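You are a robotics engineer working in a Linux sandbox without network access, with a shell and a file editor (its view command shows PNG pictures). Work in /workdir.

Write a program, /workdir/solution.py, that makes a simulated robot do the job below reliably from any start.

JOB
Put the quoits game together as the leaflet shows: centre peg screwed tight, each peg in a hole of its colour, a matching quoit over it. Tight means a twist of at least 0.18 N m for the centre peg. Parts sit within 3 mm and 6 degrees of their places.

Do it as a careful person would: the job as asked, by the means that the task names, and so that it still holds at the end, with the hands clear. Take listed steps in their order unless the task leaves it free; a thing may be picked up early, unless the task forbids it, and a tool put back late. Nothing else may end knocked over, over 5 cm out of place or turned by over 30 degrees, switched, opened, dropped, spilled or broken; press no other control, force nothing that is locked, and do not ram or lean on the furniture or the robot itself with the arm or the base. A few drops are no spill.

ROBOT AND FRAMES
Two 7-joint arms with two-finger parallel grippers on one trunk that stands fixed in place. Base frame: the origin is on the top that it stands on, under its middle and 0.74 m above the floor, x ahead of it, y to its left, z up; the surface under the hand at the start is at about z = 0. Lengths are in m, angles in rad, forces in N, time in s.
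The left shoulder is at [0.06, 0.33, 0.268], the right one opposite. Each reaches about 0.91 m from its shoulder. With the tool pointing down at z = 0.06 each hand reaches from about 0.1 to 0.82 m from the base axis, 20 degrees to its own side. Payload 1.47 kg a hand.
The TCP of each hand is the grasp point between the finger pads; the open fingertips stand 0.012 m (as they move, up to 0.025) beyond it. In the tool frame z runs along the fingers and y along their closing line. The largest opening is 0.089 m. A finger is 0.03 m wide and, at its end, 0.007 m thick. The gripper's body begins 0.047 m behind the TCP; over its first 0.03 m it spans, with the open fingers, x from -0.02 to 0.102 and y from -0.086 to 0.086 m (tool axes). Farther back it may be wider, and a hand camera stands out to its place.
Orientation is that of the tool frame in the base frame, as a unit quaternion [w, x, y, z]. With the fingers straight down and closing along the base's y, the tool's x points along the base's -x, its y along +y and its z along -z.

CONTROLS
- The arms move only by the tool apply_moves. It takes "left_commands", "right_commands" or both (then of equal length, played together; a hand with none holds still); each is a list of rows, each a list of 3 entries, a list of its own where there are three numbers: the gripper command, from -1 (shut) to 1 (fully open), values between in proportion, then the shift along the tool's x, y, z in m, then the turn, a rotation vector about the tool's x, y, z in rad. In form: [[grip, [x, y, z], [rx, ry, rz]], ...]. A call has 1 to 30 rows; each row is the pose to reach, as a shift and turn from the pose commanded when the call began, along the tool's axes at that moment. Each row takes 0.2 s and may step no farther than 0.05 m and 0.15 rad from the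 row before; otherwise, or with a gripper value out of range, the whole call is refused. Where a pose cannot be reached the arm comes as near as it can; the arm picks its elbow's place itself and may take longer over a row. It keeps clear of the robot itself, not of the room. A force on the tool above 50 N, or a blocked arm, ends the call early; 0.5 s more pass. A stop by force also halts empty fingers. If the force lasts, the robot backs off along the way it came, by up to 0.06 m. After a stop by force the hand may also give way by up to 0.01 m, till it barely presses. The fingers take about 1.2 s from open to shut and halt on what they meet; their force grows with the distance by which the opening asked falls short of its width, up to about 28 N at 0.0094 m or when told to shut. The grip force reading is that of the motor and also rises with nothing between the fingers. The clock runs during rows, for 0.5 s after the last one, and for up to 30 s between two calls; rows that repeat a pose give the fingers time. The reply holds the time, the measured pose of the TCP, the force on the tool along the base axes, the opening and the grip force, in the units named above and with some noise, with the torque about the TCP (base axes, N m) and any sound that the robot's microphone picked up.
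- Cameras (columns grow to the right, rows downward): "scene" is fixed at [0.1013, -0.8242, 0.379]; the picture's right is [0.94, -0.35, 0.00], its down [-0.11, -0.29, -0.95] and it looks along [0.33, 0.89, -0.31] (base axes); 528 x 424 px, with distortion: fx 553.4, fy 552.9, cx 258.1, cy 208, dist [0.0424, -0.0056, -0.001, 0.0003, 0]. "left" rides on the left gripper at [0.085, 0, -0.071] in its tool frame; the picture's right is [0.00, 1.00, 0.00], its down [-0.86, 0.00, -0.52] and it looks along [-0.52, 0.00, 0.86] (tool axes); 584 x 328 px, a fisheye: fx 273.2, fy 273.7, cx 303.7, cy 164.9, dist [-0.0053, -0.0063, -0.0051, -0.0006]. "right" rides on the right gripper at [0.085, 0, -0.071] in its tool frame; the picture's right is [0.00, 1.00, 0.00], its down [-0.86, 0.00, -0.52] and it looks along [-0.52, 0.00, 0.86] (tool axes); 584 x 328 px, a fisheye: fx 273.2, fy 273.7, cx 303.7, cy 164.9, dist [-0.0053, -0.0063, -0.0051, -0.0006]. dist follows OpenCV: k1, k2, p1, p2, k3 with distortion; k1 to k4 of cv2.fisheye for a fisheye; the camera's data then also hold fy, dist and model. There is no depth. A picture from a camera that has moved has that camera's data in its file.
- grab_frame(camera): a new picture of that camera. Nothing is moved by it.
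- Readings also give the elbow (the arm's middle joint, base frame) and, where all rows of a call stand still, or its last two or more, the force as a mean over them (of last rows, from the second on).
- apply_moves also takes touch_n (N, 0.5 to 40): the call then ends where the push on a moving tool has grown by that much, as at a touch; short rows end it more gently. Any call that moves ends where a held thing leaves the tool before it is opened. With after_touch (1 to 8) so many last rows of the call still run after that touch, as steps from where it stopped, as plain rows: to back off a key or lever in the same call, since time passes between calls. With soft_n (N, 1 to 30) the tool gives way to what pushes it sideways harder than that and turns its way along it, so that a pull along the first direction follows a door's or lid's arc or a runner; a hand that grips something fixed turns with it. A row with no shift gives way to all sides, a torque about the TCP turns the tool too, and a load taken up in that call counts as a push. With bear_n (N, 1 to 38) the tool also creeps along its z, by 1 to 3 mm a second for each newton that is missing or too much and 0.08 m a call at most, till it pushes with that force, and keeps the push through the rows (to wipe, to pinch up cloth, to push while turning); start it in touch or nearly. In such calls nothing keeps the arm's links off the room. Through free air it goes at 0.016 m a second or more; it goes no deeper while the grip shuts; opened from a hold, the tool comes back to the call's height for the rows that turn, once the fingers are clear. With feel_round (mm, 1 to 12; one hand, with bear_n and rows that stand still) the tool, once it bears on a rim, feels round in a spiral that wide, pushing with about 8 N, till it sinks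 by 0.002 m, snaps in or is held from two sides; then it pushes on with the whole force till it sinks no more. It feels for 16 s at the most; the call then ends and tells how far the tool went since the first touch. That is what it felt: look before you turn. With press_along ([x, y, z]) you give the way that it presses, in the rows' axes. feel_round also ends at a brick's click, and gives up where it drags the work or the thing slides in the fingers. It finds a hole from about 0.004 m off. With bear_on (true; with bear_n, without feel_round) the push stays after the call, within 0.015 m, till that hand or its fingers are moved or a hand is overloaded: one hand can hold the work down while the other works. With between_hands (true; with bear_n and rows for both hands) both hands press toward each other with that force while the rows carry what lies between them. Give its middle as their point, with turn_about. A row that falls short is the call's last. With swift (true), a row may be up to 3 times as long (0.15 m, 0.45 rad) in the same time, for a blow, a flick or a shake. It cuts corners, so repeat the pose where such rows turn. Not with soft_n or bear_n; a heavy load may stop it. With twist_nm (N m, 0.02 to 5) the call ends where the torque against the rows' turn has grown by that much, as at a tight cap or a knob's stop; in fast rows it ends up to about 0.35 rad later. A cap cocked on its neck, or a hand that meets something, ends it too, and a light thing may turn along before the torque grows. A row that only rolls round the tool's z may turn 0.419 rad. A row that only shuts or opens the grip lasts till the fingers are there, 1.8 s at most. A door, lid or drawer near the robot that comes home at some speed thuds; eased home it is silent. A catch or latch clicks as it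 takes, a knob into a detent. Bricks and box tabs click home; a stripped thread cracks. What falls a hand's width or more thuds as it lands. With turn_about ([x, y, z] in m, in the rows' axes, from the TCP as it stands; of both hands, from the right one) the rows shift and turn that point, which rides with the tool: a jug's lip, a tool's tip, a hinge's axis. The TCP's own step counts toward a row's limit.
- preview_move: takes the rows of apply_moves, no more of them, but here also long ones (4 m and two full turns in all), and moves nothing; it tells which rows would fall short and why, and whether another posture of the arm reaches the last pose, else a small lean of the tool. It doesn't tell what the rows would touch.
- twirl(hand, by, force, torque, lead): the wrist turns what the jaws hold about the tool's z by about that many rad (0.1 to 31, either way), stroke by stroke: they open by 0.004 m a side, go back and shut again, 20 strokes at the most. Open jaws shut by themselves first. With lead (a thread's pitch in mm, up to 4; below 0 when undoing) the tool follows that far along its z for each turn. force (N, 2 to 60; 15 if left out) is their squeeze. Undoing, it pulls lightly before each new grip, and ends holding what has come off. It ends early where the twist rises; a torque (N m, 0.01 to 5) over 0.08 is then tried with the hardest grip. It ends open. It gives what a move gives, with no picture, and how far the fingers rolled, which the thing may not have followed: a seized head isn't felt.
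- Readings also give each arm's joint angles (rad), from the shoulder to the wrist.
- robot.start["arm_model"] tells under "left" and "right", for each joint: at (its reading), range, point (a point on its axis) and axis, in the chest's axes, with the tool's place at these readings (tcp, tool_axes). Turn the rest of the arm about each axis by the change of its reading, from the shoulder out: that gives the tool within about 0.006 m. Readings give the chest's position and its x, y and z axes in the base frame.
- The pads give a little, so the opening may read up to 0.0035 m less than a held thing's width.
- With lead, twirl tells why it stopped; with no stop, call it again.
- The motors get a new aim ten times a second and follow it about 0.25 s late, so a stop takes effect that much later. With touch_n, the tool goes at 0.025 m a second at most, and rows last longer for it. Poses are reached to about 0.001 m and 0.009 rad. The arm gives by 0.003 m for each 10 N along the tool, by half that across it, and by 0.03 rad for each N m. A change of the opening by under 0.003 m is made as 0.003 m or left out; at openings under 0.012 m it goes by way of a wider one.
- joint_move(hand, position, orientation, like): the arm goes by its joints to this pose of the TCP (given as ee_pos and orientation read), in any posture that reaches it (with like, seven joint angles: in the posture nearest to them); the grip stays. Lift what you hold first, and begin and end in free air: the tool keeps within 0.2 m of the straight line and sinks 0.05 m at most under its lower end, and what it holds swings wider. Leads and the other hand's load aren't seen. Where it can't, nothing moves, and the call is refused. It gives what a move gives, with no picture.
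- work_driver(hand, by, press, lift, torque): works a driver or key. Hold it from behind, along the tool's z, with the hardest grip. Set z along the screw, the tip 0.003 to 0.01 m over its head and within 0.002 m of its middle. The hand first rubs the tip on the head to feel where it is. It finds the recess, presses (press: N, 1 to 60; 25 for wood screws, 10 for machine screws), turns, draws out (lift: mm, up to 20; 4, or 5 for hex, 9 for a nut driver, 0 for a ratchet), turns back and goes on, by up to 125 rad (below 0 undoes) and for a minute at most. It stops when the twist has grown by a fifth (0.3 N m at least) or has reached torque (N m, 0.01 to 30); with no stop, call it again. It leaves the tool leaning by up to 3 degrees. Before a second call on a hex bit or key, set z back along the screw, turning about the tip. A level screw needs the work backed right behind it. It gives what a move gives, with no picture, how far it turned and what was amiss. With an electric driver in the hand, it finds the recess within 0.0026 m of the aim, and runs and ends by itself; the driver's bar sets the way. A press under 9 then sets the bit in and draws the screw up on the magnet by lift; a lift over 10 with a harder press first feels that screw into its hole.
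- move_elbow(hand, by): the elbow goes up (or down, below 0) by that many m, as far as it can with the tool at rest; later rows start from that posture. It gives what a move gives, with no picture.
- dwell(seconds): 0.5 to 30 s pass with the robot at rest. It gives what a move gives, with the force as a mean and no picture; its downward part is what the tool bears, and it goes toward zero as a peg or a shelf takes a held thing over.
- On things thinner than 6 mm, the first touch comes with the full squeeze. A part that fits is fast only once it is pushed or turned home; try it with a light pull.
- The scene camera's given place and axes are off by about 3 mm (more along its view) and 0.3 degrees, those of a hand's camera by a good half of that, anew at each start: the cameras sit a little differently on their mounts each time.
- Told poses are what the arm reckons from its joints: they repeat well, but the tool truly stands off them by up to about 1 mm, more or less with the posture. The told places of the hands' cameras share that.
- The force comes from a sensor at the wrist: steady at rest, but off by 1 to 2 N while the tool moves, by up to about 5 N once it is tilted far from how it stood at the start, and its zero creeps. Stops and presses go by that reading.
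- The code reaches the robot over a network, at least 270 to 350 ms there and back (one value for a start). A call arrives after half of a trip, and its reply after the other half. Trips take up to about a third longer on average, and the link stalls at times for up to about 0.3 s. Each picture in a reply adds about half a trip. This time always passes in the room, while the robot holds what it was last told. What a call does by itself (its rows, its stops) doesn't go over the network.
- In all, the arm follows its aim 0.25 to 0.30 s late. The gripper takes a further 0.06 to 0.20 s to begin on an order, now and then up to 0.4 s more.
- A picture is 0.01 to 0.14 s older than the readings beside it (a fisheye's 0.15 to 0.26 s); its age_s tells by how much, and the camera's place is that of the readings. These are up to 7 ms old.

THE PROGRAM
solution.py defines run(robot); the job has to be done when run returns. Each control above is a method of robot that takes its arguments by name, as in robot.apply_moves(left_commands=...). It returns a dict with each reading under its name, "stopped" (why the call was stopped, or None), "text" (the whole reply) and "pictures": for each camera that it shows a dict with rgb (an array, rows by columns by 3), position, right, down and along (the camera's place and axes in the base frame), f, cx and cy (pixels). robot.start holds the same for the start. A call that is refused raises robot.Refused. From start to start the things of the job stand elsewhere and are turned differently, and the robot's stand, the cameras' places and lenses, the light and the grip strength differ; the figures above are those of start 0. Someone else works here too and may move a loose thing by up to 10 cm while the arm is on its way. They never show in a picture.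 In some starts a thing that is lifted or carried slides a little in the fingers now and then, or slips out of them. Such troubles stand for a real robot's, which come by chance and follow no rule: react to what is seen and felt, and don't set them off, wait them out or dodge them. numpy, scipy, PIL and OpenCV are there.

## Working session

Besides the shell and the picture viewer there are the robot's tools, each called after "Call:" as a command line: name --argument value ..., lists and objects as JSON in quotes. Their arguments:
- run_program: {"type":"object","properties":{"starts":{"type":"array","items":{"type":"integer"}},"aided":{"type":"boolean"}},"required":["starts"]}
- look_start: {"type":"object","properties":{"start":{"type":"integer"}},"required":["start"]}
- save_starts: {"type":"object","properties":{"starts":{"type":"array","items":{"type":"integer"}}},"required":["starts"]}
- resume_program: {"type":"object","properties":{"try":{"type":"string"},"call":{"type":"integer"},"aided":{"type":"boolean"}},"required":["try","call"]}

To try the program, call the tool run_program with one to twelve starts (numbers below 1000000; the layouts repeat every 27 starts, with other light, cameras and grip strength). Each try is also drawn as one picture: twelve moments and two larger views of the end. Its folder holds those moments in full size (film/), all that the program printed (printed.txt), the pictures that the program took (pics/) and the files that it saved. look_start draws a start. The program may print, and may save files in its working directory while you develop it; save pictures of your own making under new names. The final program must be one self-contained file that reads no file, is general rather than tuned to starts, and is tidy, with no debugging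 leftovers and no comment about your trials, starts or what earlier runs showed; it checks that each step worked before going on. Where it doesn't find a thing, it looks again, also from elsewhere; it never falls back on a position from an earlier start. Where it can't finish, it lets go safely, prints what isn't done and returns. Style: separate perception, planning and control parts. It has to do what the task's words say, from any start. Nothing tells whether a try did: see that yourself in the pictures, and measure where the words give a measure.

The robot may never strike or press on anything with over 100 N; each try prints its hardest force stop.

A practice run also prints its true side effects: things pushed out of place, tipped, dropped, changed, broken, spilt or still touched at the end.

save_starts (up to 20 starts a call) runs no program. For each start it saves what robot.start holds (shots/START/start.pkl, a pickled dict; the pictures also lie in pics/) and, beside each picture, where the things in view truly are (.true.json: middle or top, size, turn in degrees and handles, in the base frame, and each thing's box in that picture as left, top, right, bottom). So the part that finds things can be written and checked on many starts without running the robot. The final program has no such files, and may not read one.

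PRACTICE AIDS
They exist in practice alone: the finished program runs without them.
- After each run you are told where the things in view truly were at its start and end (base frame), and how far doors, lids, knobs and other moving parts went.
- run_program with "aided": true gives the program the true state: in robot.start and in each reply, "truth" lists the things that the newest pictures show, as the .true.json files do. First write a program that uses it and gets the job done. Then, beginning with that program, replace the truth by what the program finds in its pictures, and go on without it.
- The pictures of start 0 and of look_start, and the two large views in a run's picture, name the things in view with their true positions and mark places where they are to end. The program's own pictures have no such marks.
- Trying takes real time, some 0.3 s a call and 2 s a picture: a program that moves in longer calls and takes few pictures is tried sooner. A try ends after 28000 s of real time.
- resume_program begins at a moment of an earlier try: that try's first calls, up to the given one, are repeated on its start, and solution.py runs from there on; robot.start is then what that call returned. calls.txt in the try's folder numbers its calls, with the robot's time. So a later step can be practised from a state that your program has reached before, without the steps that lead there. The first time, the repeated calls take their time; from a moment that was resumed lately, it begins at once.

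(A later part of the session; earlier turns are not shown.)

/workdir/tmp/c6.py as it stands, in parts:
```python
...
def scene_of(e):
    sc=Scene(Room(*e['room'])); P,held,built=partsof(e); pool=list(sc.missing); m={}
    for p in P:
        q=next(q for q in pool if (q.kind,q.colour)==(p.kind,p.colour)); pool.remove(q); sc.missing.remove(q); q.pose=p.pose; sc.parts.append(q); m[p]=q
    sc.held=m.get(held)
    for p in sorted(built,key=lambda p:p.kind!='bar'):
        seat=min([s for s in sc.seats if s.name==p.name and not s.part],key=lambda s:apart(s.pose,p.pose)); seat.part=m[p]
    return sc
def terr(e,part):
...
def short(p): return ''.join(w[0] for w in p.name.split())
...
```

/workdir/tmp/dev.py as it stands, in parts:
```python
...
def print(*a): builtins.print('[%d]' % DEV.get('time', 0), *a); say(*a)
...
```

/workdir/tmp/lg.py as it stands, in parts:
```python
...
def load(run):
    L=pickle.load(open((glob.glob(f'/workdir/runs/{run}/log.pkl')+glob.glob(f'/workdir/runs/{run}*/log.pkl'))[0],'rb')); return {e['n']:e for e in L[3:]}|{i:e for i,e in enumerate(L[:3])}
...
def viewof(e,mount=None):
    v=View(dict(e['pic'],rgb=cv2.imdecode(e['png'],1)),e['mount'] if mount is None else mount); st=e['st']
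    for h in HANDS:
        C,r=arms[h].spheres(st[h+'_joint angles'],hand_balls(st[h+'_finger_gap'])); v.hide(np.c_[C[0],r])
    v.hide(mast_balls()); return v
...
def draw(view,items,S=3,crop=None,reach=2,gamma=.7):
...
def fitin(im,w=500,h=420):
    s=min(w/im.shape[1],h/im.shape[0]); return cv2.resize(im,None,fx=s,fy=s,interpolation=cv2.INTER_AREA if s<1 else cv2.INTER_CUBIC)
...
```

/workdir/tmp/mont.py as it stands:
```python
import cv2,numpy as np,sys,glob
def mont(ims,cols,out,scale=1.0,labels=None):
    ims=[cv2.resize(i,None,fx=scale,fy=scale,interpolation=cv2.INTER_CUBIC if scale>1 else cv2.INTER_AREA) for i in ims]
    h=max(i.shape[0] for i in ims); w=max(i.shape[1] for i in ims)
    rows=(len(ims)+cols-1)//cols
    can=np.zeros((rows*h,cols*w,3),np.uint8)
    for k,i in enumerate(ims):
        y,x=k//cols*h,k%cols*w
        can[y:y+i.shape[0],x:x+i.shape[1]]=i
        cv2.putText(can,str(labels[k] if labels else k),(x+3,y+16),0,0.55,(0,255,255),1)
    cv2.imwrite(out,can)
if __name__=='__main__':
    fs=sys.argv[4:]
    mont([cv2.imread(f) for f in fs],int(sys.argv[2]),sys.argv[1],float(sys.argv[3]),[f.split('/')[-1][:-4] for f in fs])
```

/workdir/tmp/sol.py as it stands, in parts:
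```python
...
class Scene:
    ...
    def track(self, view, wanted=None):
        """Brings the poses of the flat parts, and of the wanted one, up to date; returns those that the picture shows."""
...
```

Call:
resume_program --try "022_start99" --call 264 --aided true

```text
start 99: the program ran to its end; ended at 706 s after 106 calls; force stops 0; side effects: quoit ring red is still touched; picture: runs/025_start99/film.png
truly, at the start (base frame, m): lower bar middle [0.397, 0.231, 0.016], turned 42.0 degrees; upper bar middle [0.38, 0.479, 0.01], turned 61.0 degrees; blue peg middle [0.691, 0.413, 0.055], turned -156.0 degrees; blue quoit middle [0.258, 0.251, 0.007], turned 152.0 degrees; red peg middle [0.645, 0.393, 0.055], turned -156.0 degrees; red quoit middle [0.173, 0.136, 0.007], turned 33.0 degrees; red peg middle [0.599, 0.373, 0.055], turned -156.0 degrees; red quoit middle [0.408, 0.074, 0.007], turned 123.0 degrees; blue peg middle [0.553, 0.353, 0.055], turned -156.0 degrees; blue quoit middle [0.194, -0.071, 0.007], turned 33.0 degrees; centre peg middle [0.622, 0.584, 0.014], turned -144.0 degrees; leaflet middle [0.581, -0.051, 0.133], turned -135.0 degrees; peg holder middle [0.622, 0.383, 0.011], turned -156.0 degrees
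truly, at the end (base frame, m): lower bar middle [0.504, 0.224, 0.016], turned 18.0 degrees; upper bar middle [0.503, 0.224, 0.01], turned 108.0 degrees; blue peg middle [0.536, 0.122, 0.053], turned 171.0 degrees; blue quoit middle [0.258, 0.251, 0.007], turned 152.0 degrees; red peg middle [0.401, 0.192, 0.053], turned 171.0 degrees; red quoit middle [0.4, 0.192, 0.03], turned 156.0 degrees; red peg middle [0.606, 0.257, 0.053], turned -160.0 degrees; red quoit middle [0.408, 0.074, 0.007], turned 123.0 degrees; blue peg middle [0.471, 0.327, 0.053], turned -159.0 degrees; blue quoit middle [0.194, -0.071, 0.007], turned 33.0 degrees; centre peg middle [0.504, 0.224, 0.079], turned 57.0 degrees; leaflet middle [0.581, -0.051, 0.133], turned -135.0 degrees; peg holder middle [0.621, 0.383, 0.011], turned -156.0 degrees
2 [(504, 224, 16, 18, 0), (536, 122, 53, 171, 0), (401, 192, 53, 170, 0), (606, 257, 53, -160, 0), (470, 327, 53, -159, 0)]
8 [(504, 224, 16, 18, 0), (536, 122, 53, 171, 0), (401, 192, 53, 171, 0), (606, 257, 53, -160, 0), (470, 327, 53, -159, 0)]
14 [(504, 224, 16, 18, 0), (536, 122, 53, 171, 0), (401, 192, 53, 171, 0), (606, 257, 53, -160, 0), (471, 327, 53, -159, 0)]
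touches 45 0.0 -0.7 -0.7 -0.5 -0.2 -0.5 -0.5 -0.6 -0.4 -0.9 -0.8 -0.6 -0.6 -0.6 -0.7 -0.5 -0.4 -1.4 -1.0 -0.9 0.0 -0.8 -0.6 -0.8 -0.5 -0.3 -0.4 -0.4 -0.6 -0.5 -0.8 -0.5 -0.6 -0.4 -0.2 -0.9 -0.6 -0.2 -0.8 -1.1 -0.6 -1.1 -0.7 -0.7 -0.9
```

```bash
cd /workdir/tmp; python3 - <<'EOF'
from c6 import *
L=load('022_start95'); ims=[]
for n in (74,75):
    e=L[n]; v=viewof(e); sc=scene_of(e)
    a=draw(v,[p for p in sc.parts if np.linalg.norm(p.middle-v.eye)<.5],2); 
    print(n,v.eye.round(3),[(short(p),terr(e,p)) for p in sc.parts if p.kind=='bar'])
    seen=sc.track(v); print([(short(p),terr(e,p)) for p in seen])
    b=draw(v,[p for p in sc.parts if p.kind=='bar'],2); ims+=[fitin(a,700,700),fitin(b,700,700)]
mont(ims,2,'/workdir/tmp/a.jpg')
EOF
cat ../src/50_edges.py
```

```text
74 [ 0.435 -0.073  0.291] [('lb', '[-0.2,0.3,0.0]y0.0'), ('ub', '[-0.2,0.3,0.0]y-0.0')]
[]
75 [ 0.316 -0.119  0.26 ] [('lb', '[2.0,-2.9,0.0]y2.6'), ('ub', '[2.0,-2.9,0.0]y0.9')]
[('lb', '[-0.9,1.1,0.0]y-0.2'), ('ub', '[-0.9,1.1,0.0]y0.1')]
# ---- Exact poses from edges -------------------------------------------------

@dataclass
class Outline:
    """Edge points in a part's frame, their tangents, the way out of the part, and the colours inside."""
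    points: np.ndarray
    along: np.ndarray
    out: np.ndarray
    colours: dict

    def where(self, keep):
        return Outline(self.points[keep], self.along[keep], self.out[keep], self.colours)


def tube_outline(centres, along, radius, eye, colours):
    along = np.broadcast_to(along, centres.shape)
    sight = eye - centres
    sight = sight - along * np.sum(sight * along, axis=1, keepdims=True)
    tip = np.minimum(radius / np.linalg.norm(sight, axis=1, keepdims=True), 0.9)
    side = np.cross(along, unit(sight)) * np.sqrt(1 - tip ** 2)
    out = np.vstack([unit(sight) * tip + side, unit(sight) * tip - side])
    return Outline(np.vstack([centres, centres]) + radius * out, np.vstack([along, along]), out, colours)


def rod_outline(start, end, radius, eye, colours):
    return tube_outline(lattice([0], [0], np.arange(start, end, 0.003)), UP, radius, eye, colours)


def foot_outline(z, radius, eye, colours):
    """The stretch of a cylinder's lower rim that stands out against the background."""
    out = circle(1.0, 0.0, 40)
    rim = Outline(radius * out + z * UP, np.cross(UP, out), out - UP, colours)
    facing = np.sum(out * unit(eye - rim.points), axis=1)
    return rim.where(facing > 0.05 if eye[2] > z else facing < -0.05)


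def head_outline(z, radius, eye, colours):
    sight = unit(eye - z * UP)
    across = unit(np.cross(sight, UP + 1e-6))
    out = circle(1.0, 0.0, 32)[:, :2] @ np.array([across, np.cross(sight, across)])
    return Outline(z * UP + radius * out, np.cross(sight, out), out, colours).where(out[:, 2] > -0.05)


def disc_outline(x, colour):
    out = circle(1.0, 0.0, 40)
    return Outline(circle(DISC_RADIUS, BAR[2], 40, x), np.cross(UP, out), out, {colour: 1.0})


def stud_hole_outline():
    out = -circle(1.0, 0.0, 20)
    return Outline(circle(STUD_HOLE_RADIUS, BAR[2], 20), np.cross(UP, out), out, {"wood": 1.0, "brown": -1.0})


def top_outline(size, xs, colours):
    """Stretches of the edges of a block's top."""
    sides = lattice(np.r_[-xs, xs], [-size[1] / 2, size[1] / 2], [size[2]])
    ends = lattice([-size[0] / 2, size[0] / 2], np.linspace(-0.35, 0.35, 4) * size[1], [size[2]])
    out = np.vstack([np.sign(sides) * [0, 1, 0], np.sign(ends) * [1, 0, 0]])
    return Outline(np.vstack([sides, ends]), np.cross(UP, out), out, colours)


def quoit_outlines(view, quoit, eye):
    """The coloured sleeves, wherever the picture shows them, and the rope; undersides are lost in shadow."""
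    centres = circle(QUOIT_RADIUS, QUOIT_TUBE, 72)
    sleeve = view.sample(carry(quoit.pose, centres))[0][:, COLOURS.index(quoit.colour)] > 0.5
    outlines = [tube_outline(centres[where], unit(np.cross(UP, centres[where])), radius, eye, {colour: 1.0})
                for where, radius, colour in ((sleeve, QUOIT_TUBE, quoit.colour), (~sleeve, ROPE_RADIUS, "wood"))]
    return [outline.where(outline.out[:, 2] > -0.3) for outline in outlines]


def outlines_of(view, part):
    """The part's edges as a view's camera sees them."""
    own, eye = {part.colour: 1.0}, carry(inverse(part.pose), view.eye)
    if part.kind == "bar":
        hole = [stud_hole_outline()] if part.name == "upper bar" and part.pose[2, 3] > 0.015 else []
        return hole + [disc_outline(HOLE_OFFSET, part.colour), disc_outline(-HOLE_OFFSET, part.colour),
                       top_outline(BAR, np.linspace(0.03, 0.085, 8), {"wood": 1.0, "brown": -0.7})]
    if part.kind == "holder":
        outline = top_outline(HOLDER, np.linspace(0.005, 0.095, 8), {"mat": -1.0})
        outline.points[np.sum(outline.out * (eye - outline.points), axis=1) > 0, 2] = 0  # the foot of the sides in view
        return [outline]
    if part.kind == "quoit":
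        return quoit_outlines(view, part, eye)
    if part.kind == "centre peg":
        return [foot_outline(0.0, COLLAR_RADIUS, eye, own), rod_outline(0.002, COLLAR_LENGTH - 0.001, COLLAR_RADIUS, eye, own),
                rod_outline(COLLAR_LENGTH + 0.005, 0.089, CENTRE_RADIUS, eye, own),
                head_outline(CENTRE_LENGTH - CENTRE_RADIUS, CENTRE_RADIUS, eye, own)]
    outlines = [foot_outline(TENON_LENGTH, PEG_RADIUS, eye, own), rod_outline(TENON_LENGTH + 0.002, 0.072, PEG_RADIUS, eye, own),
                head_outline(PEG_LENGTH - PEG_RADIUS, PEG_RADIUS, eye, own)]
    return outlines + [foot_outline(0.0, TENON_RADIUS, eye, {"wood": 1.0})] * int(part.lying)


@dataclass
class Edges:
    """Outline points matched to a picture: where each was found, and how far it is trusted."""
    view: View
    points: np.ndarray
    found: np.ndarray
    normals: np.ndarray
    weights: np.ndarray

    def misses(self, pose, camera=None):
        return np.sum((self.view.project(carry(pose, self.points), camera) - self.found) * self.normals, axis=1)

    def support(self, pose):
        """The share of the outline in view that lies on an edge."""
        if len(self.points) < 12:
            return 0.0
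        return np.mean((self.weights > 0.2) & (np.abs(self.misses(pose)) < 1.2))


def match_edges(view, pose, outlines, reach):
    """Looks across the outlines, `reach` pixels each way, for where the part's colours end."""
    steps = np.arange(-reach - 3.5, reach + 3.51, 0.5)
    matched = []
    for outline in outlines:
        outline = outline.where(view.sees(carry(pose, outline.points)) if len(outline.points) else [])
        if not len(outline.points):
            continue
        uv, ahead, beyond = (view.project(carry(pose, outline.points + 1e-4 * way)) for way in (0, outline.along, outline.out))
        normals = unit((ahead - uv)[:, ::-1] * [1, -1])
        normals *= np.sign(np.sum(normals * (beyond - uv), axis=1, keepdims=True))
        lines = uv[:, None] + steps[:, None] * normals[:, None]
        inside = pixels_at(view.shares, lines) @ np.array([outline.colours.get(colour, 0.0) for colour in COLOURS])
        drop = (inside[:, :-8] - inside[:, 8:])[:, 3:-3]
        rough = np.argmax(drop * (1 - 0.3 * (steps[7:-7] / reach) ** 2), axis=1) + 7
        shade = np.sqrt(pixels_at(view.rgb, lines))
        rows = np.arange(len(uv))[:, None]
        window = rough[:, None] + np.arange(-5, 6)
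        contrast = shade[rows[:, 0], rough + 6] - shade[rows[:, 0], rough - 6]
        slope = np.sum((shade[rows, window + 1] - shade[rows, window - 1]) * unit(contrast)[:, None], axis=-1)
        slope = np.maximum(slope - 0.5 * slope.max(axis=1, keepdims=True), 0) + 1e-9
        offset = np.sum(slope * steps[window], axis=1) / slope.sum(axis=1)
        weights = ramp(drop[rows[:, 0], rough - 7], 0.15, 0.5) * ramp(np.linalg.norm(contrast, axis=1), 0.3, 1.2)
        matched.append((outline.points, uv + offset[:, None] * normals, normals, weights))
    empty = (np.zeros((0, 3)), np.zeros((0, 2)), np.zeros((0, 2)), np.zeros(0))
    return Edges(view, *map(np.concatenate, zip(empty, *matched)))


def match_part(view, part, reach):
    return match_edges(view, part.pose, outlines_of(view, part), reach)


def adjust(misses, weights, spreads, start, scale):
    """Robust least squares for unknowns that are expected within `spreads` of zero."""
    values = np.array(start, float)
    free = np.flatnonzero(spreads)
    for _ in range(4):
        miss = misses(values)
        slopes = np.array([misses(values + 1e-5 * np.eye(len(values))[k]) - miss for k in free]).T / 1e-5
        trust = weights / (1 + (miss / scale) ** 2) ** 2 / scale ** 2
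        prior = 1 / np.asarray(spreads)[free] ** 2
        values[free] -= np.linalg.solve(slopes.T @ (slopes * trust[:, None]) + np.diag(prior),
                                        slopes.T @ (trust * miss) + prior * values[free])
    return values


def nudge(values):
    return shift(*values[:3]) @ turn(*values[3:])


ON_TABLE = (0.01, 0.01, 0, 0, 0, 0.1)
NEAR_TABLE = (0.01, 0.01, 0.002, 0.002, 0.002, 0.1)
IN_HAND = (0.006, 0.002, 0.003, 0.03, 0.1, 0.03)
ROD_IN_HAND = (0.003, 0.002, 0.003, 0, 0, 0)
MOUNT = (0.0015, 0.0015, 0.002, 0.003, 0.003, 0.003)


def fit(view, part, spreads=ON_TABLE, frame=None, reaches=(7, 4, 2, 2), outlines=None):
    """Shifts and turns a part, along and about the axes of `frame`, onto its edges in a picture.

    Returns the support that the edges give, and the part in its new pose.
    """
    frame = shift(*part.middle) if frame is None else frame
    local, values = inverse(frame) @ part.pose, np.zeros(6)
    for reach in reaches:
        edges = match_edges(view, part.pose, outlines, reach) if outlines else match_part(view, part, reach)
        if edges.weights.sum() < 5:
            return 0.0, part
        values = adjust(lambda v: edges.misses(frame @ nudge(v) @ local), edges.weights, spreads, values, 0.45 * reach)
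        part = part.at(frame @ nudge(values) @ local)
    return edges.support(part.pose), part


def along_sight(eye, pose, point, height):
    """Slides a pose along the line of sight through one of its points, until that point is at this height.

    A picture tells directions far better than distances. Two things that are placed in this way
    share the camera's errors, so that these drop out of the way from one to the other.
    """
    place = carry(pose, point)
    return shift(*(place - eye) * (height - place[2]) / (place[2] - eye[2])) @ pose


def fit_bar(view, bar, point, reaches=(7, 4, 2, 2)):
    """Like `fit`, for a bar on the table, with the best accuracy at one point of its top."""
    support, found = fit(view, bar, NEAR_TABLE, reaches=reaches)
    x, y, _ = carry(along_sight(view.eye, found.pose, point, BAR[2]), point)
    return support, bar.at(flat_pose(x, y, heading(found.pose)) @ shift(-point[0], -point[1]))


def depth_misfit(view, part):
    """How far along its view a camera has to move for a flat part to have its true size; None if it hardly shows."""
    def camera(v):
        return view.pose @ shift(z=v[0])

    def pose(v):
        return part.pose @ flat_pose(*v[1:])

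    values, trial = np.zeros(4), copy.copy(view)
    for reach in (5, 3, 2):
        edges = match_part(trial, part.at(pose(values)), reach)
        if edges.weights.sum() < 25:
            return None
        values = adjust(lambda v: edges.misses(pose(v), camera(v)), edges.weights, (0.004, 0.01, 0.01, 0.05), values, 0.4 * reach)
        trial.pose = camera(values)
    return values[0] if edges.support(pose(values)) > 0.5 else None


def calibrate(views, parts, mount):
    """The camera's true place on its mount: the one at which all views agree on where the parts are."""
    poses, values = [part.pose for part in parts], np.zeros(6 + 3 * len(parts))
    values[:6] = np.r_[mount[:3, 3], rotvec(mount)]

    def placed(v, k):
        return poses[k] @ flat_pose(*v[6 + 3 * k:9 + 3 * k])

    for reach in (4, 2, 2):
        seen = []
        for view in views:
            view.pose = view.given @ nudge(values[:6])
            seen += [(k, match_part(view, part.at(placed(values, k)), reach)) for k, part in enumerate(parts)
                     if np.linalg.norm(part.middle - view.eye) < min(0.6, 1.8 * view.eye[2])]
        seen = [(k, edges) for k, edges in seen if edges.weights.sum() > 15]
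        if not seen:
            return mount
        values = adjust(lambda v: np.concatenate([e.misses(placed(v, k), e.view.given @ nudge(v[:6])) for k, e in seen]),
                        0.2 * np.concatenate([edges.weights for _, edges in seen]),
                        np.r_[MOUNT, [0.01, 0.01, 0.05] * len(parts)], values, 0.4 * reach)
    for view in views:
        view.pose = view.given @ nudge(values[:6])
    return nudge(values[:6])
```

View /workdir/tmp/a.jpg

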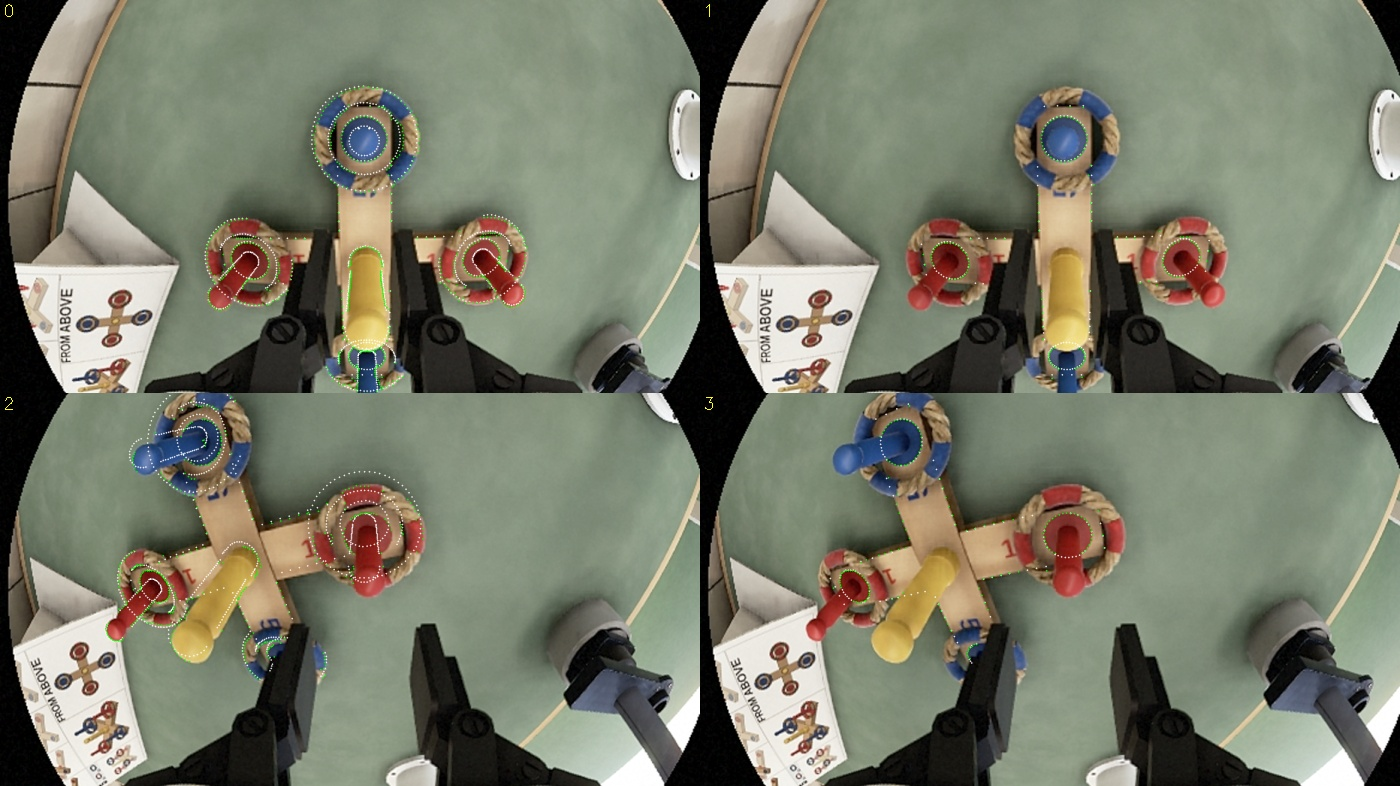

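```bash
cd /workdir/tmp; awk '{t=substr($0,2,4)+0} t>=871' ../runs/022_start99/diag.txt | grep -v "  q \[\|seat True\|in hand" | cut -c1-170 | head -50; python3 lg.py 022_start99 98,100,110,111 2 640
```

```text
[ 871 p97 c430]   track 
[ 871 p97 c430]   seated red peg 0.15 off [-0.0, -0.1] lean 2.5 [-49.6,-13.4,13.0]t106/2.5
[ 871 p97 c430] Trouble: not seen in place: red peg, blue peg
[ 874 p98 c432]  LOOK AT [0.39 0.2  0.  ]
[ 883 p99 c436]   stock 2 missing []
[ 883 p99 c436] SHIFT red peg
[ 883 p99 c436]  LOOK AT [0.62 0.32 0.  ]
[ 894 p100 c440] MOVED red peg [-31.8, 6.0, -0.0] [-0.9,0.2,-0.0]t90/90.0
[ 894 p100 c440]   track h[-1.2,-0.5,-0.0]y-0.6 ub[-0.9,0.0,-0.0]y0.6 rp[-0.9,0.2,-0.0]t90/90.0
[ 894 p100 c440] SHIFT red peg
[ 894 p100 c440]  LOOK AT [0.59 0.32 0.  ]
[ 897 p101 c442]   track h[-1.5,-0.5,0.0]y-0.3 ub[-0.4,-0.8,-0.0]y0.5 lb[-0.4,-0.8,0.0]y0.3 rp[-1.0,0.1,0.0]t90/90.0
[ 897 p101 c442] SHIFT blue peg
[ 897 p101 c442] TAKE blue peg left cost 1.6 at [0.489 0.405 0.009] tilt 45 q [-0.5  0.3 -0.   2.   0.7  1.3 -2.4]
[ 904 p102 c445]   track h[-0.8,-0.6,0.0]y-0.3 lb[-0.8,-0.6,0.0]y0.5 rp[-1.1,-0.2,0.0]t90/90.0 bp[-1.2,-0.6,0.0]t90/90.0
[ 916 p102 c449]   took True 0.0179 27.3
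[ 916 p102 c449]  BRING [[0.5, 0.45]]
[ 920 p103 c451]   track 
[ 930 p103 c454]    touch True [-0.1, 0.9, -0.1] F [0.2, -0.5, -0.3]
[ 930 p103 c454]   let go at [499.9, 450.9, 0.0] F [0.2, -0.5, -0.3]
[ 934 p104 c457] TAKE blue peg left cost 0.5 at [0.5   0.451 0.048] tilt 0 q [-0.3  0.  -0.   2.2  0.   1.   0.3]
[ 939 p105 c460]   track h[-1.2,-0.8,0.0]y-0.2 ub[-0.6,-0.5,0.0]y0.6 lb[-0.6,-0.5,0.0]y0.4 rp[-1.0,-0.1,0.0]t90/90.0 bp[-1.5,-0.3,0.0]
[ 950 p105 c464]   took True 0.0179 28.0
[ 950 p105 c464]  BRING [[0.516, 0.111]]
[ 956 p106 c468]   track h[0.0,-0.1,0.0]y-0.4 ub[-0.8,-0.3,0.0]y0.1 rp[-1.2,1.3,0.0]t90/90.0
[ 970 p107 c473]    touch True [-0.4, -0.6, 0.2] F [0.0, -0.8, 0.3]
[ 971 p107 c474]    press True [-0.3, -0.7, 0.2]
[ 971 p107 c474]   let go at [513.5, 110.6, 5.2] F [-0.2, -0.6, 0.1]
[ 975 p108 c477]   seated blue peg 0.93 off [0.0, 0.1] lean 0.5 [-0.7,0.2,-0.0]
[ 975 p108 c477] SHIFT red peg
[ 975 p108 c477]  LOOK AT [0.59 0.32 0.  ]
[ 978 p109 c479]   track h[-1.4,-0.5,0.0]y-0.3 ub[0.5,-0.7,0.0]y0.4 lb[-0.5,-0.7,0.0]y0.1 rp[-1.0,0.2,0.0]t90/90.0
[ 978 p109 c479] Trouble: no hand can bring the red peg to its place
[ 978 p109 c479] SHIFT red peg
[ 978 p109 c479]  LOOK AT [0.59 0.32 0.  ]
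[ 981 p110 c481]   track h[-1.7,-0.3,0.0]y-0.3 ub[-0.1,-0.8,-0.0]y-1.5 lb[-1.1,-0.8,0.0]y0.2 rp[-1.3,0.3,0.0]t90/90.0
[ 981 p110 c481] Trouble: no hand can bring the red peg to its place
[ 981 p110 c481] SHIFT red peg
[ 981 p110 c481]  LOOK AT [0.59 0.32 0.  ]
[ 985 p111 c483]   track ub[-0.2,-0.8,0.0]y0.3 lb[-1.2,-0.8,0.0]y0.2 rp[-1.4,0.2,0.0]t90/90.0
[ 985 p111 c483] Trouble: no hand can bring the red peg to its place
[ 985 p111 c483] SHIFT red peg
[ 985 p111 c483]  LOOK AT [0.59 0.32 0.  ]
[ 988 p112 c485]   track h[-1.0,-0.4,-0.0]y-0.3 lb[-0.6,-0.4,-0.0]y0.1 rp[-0.7,0.4,0.0]t90/90.0
[ 988 p112 c485] Trouble: no hand can bring the red peg to its place
[ 988 p112 c485] SHIFT red peg
[ 988 p112 c485]  LOOK AT [0.59 0.32 0.  ]
[ 991 p113 c487]   track h[-1.4,-0.0,-0.0]y-0.3 ub[-0.0,-0.0,0.0]y0.3 lb[-1.0,-0.0,-0.0]y0.1 rp[-1.2,0.7,-0.0]t90/90.0
[ 991 p113 c487] Trouble: no hand can bring the red peg to its place
[ 991 p113 c487] SHIFT red peg
```

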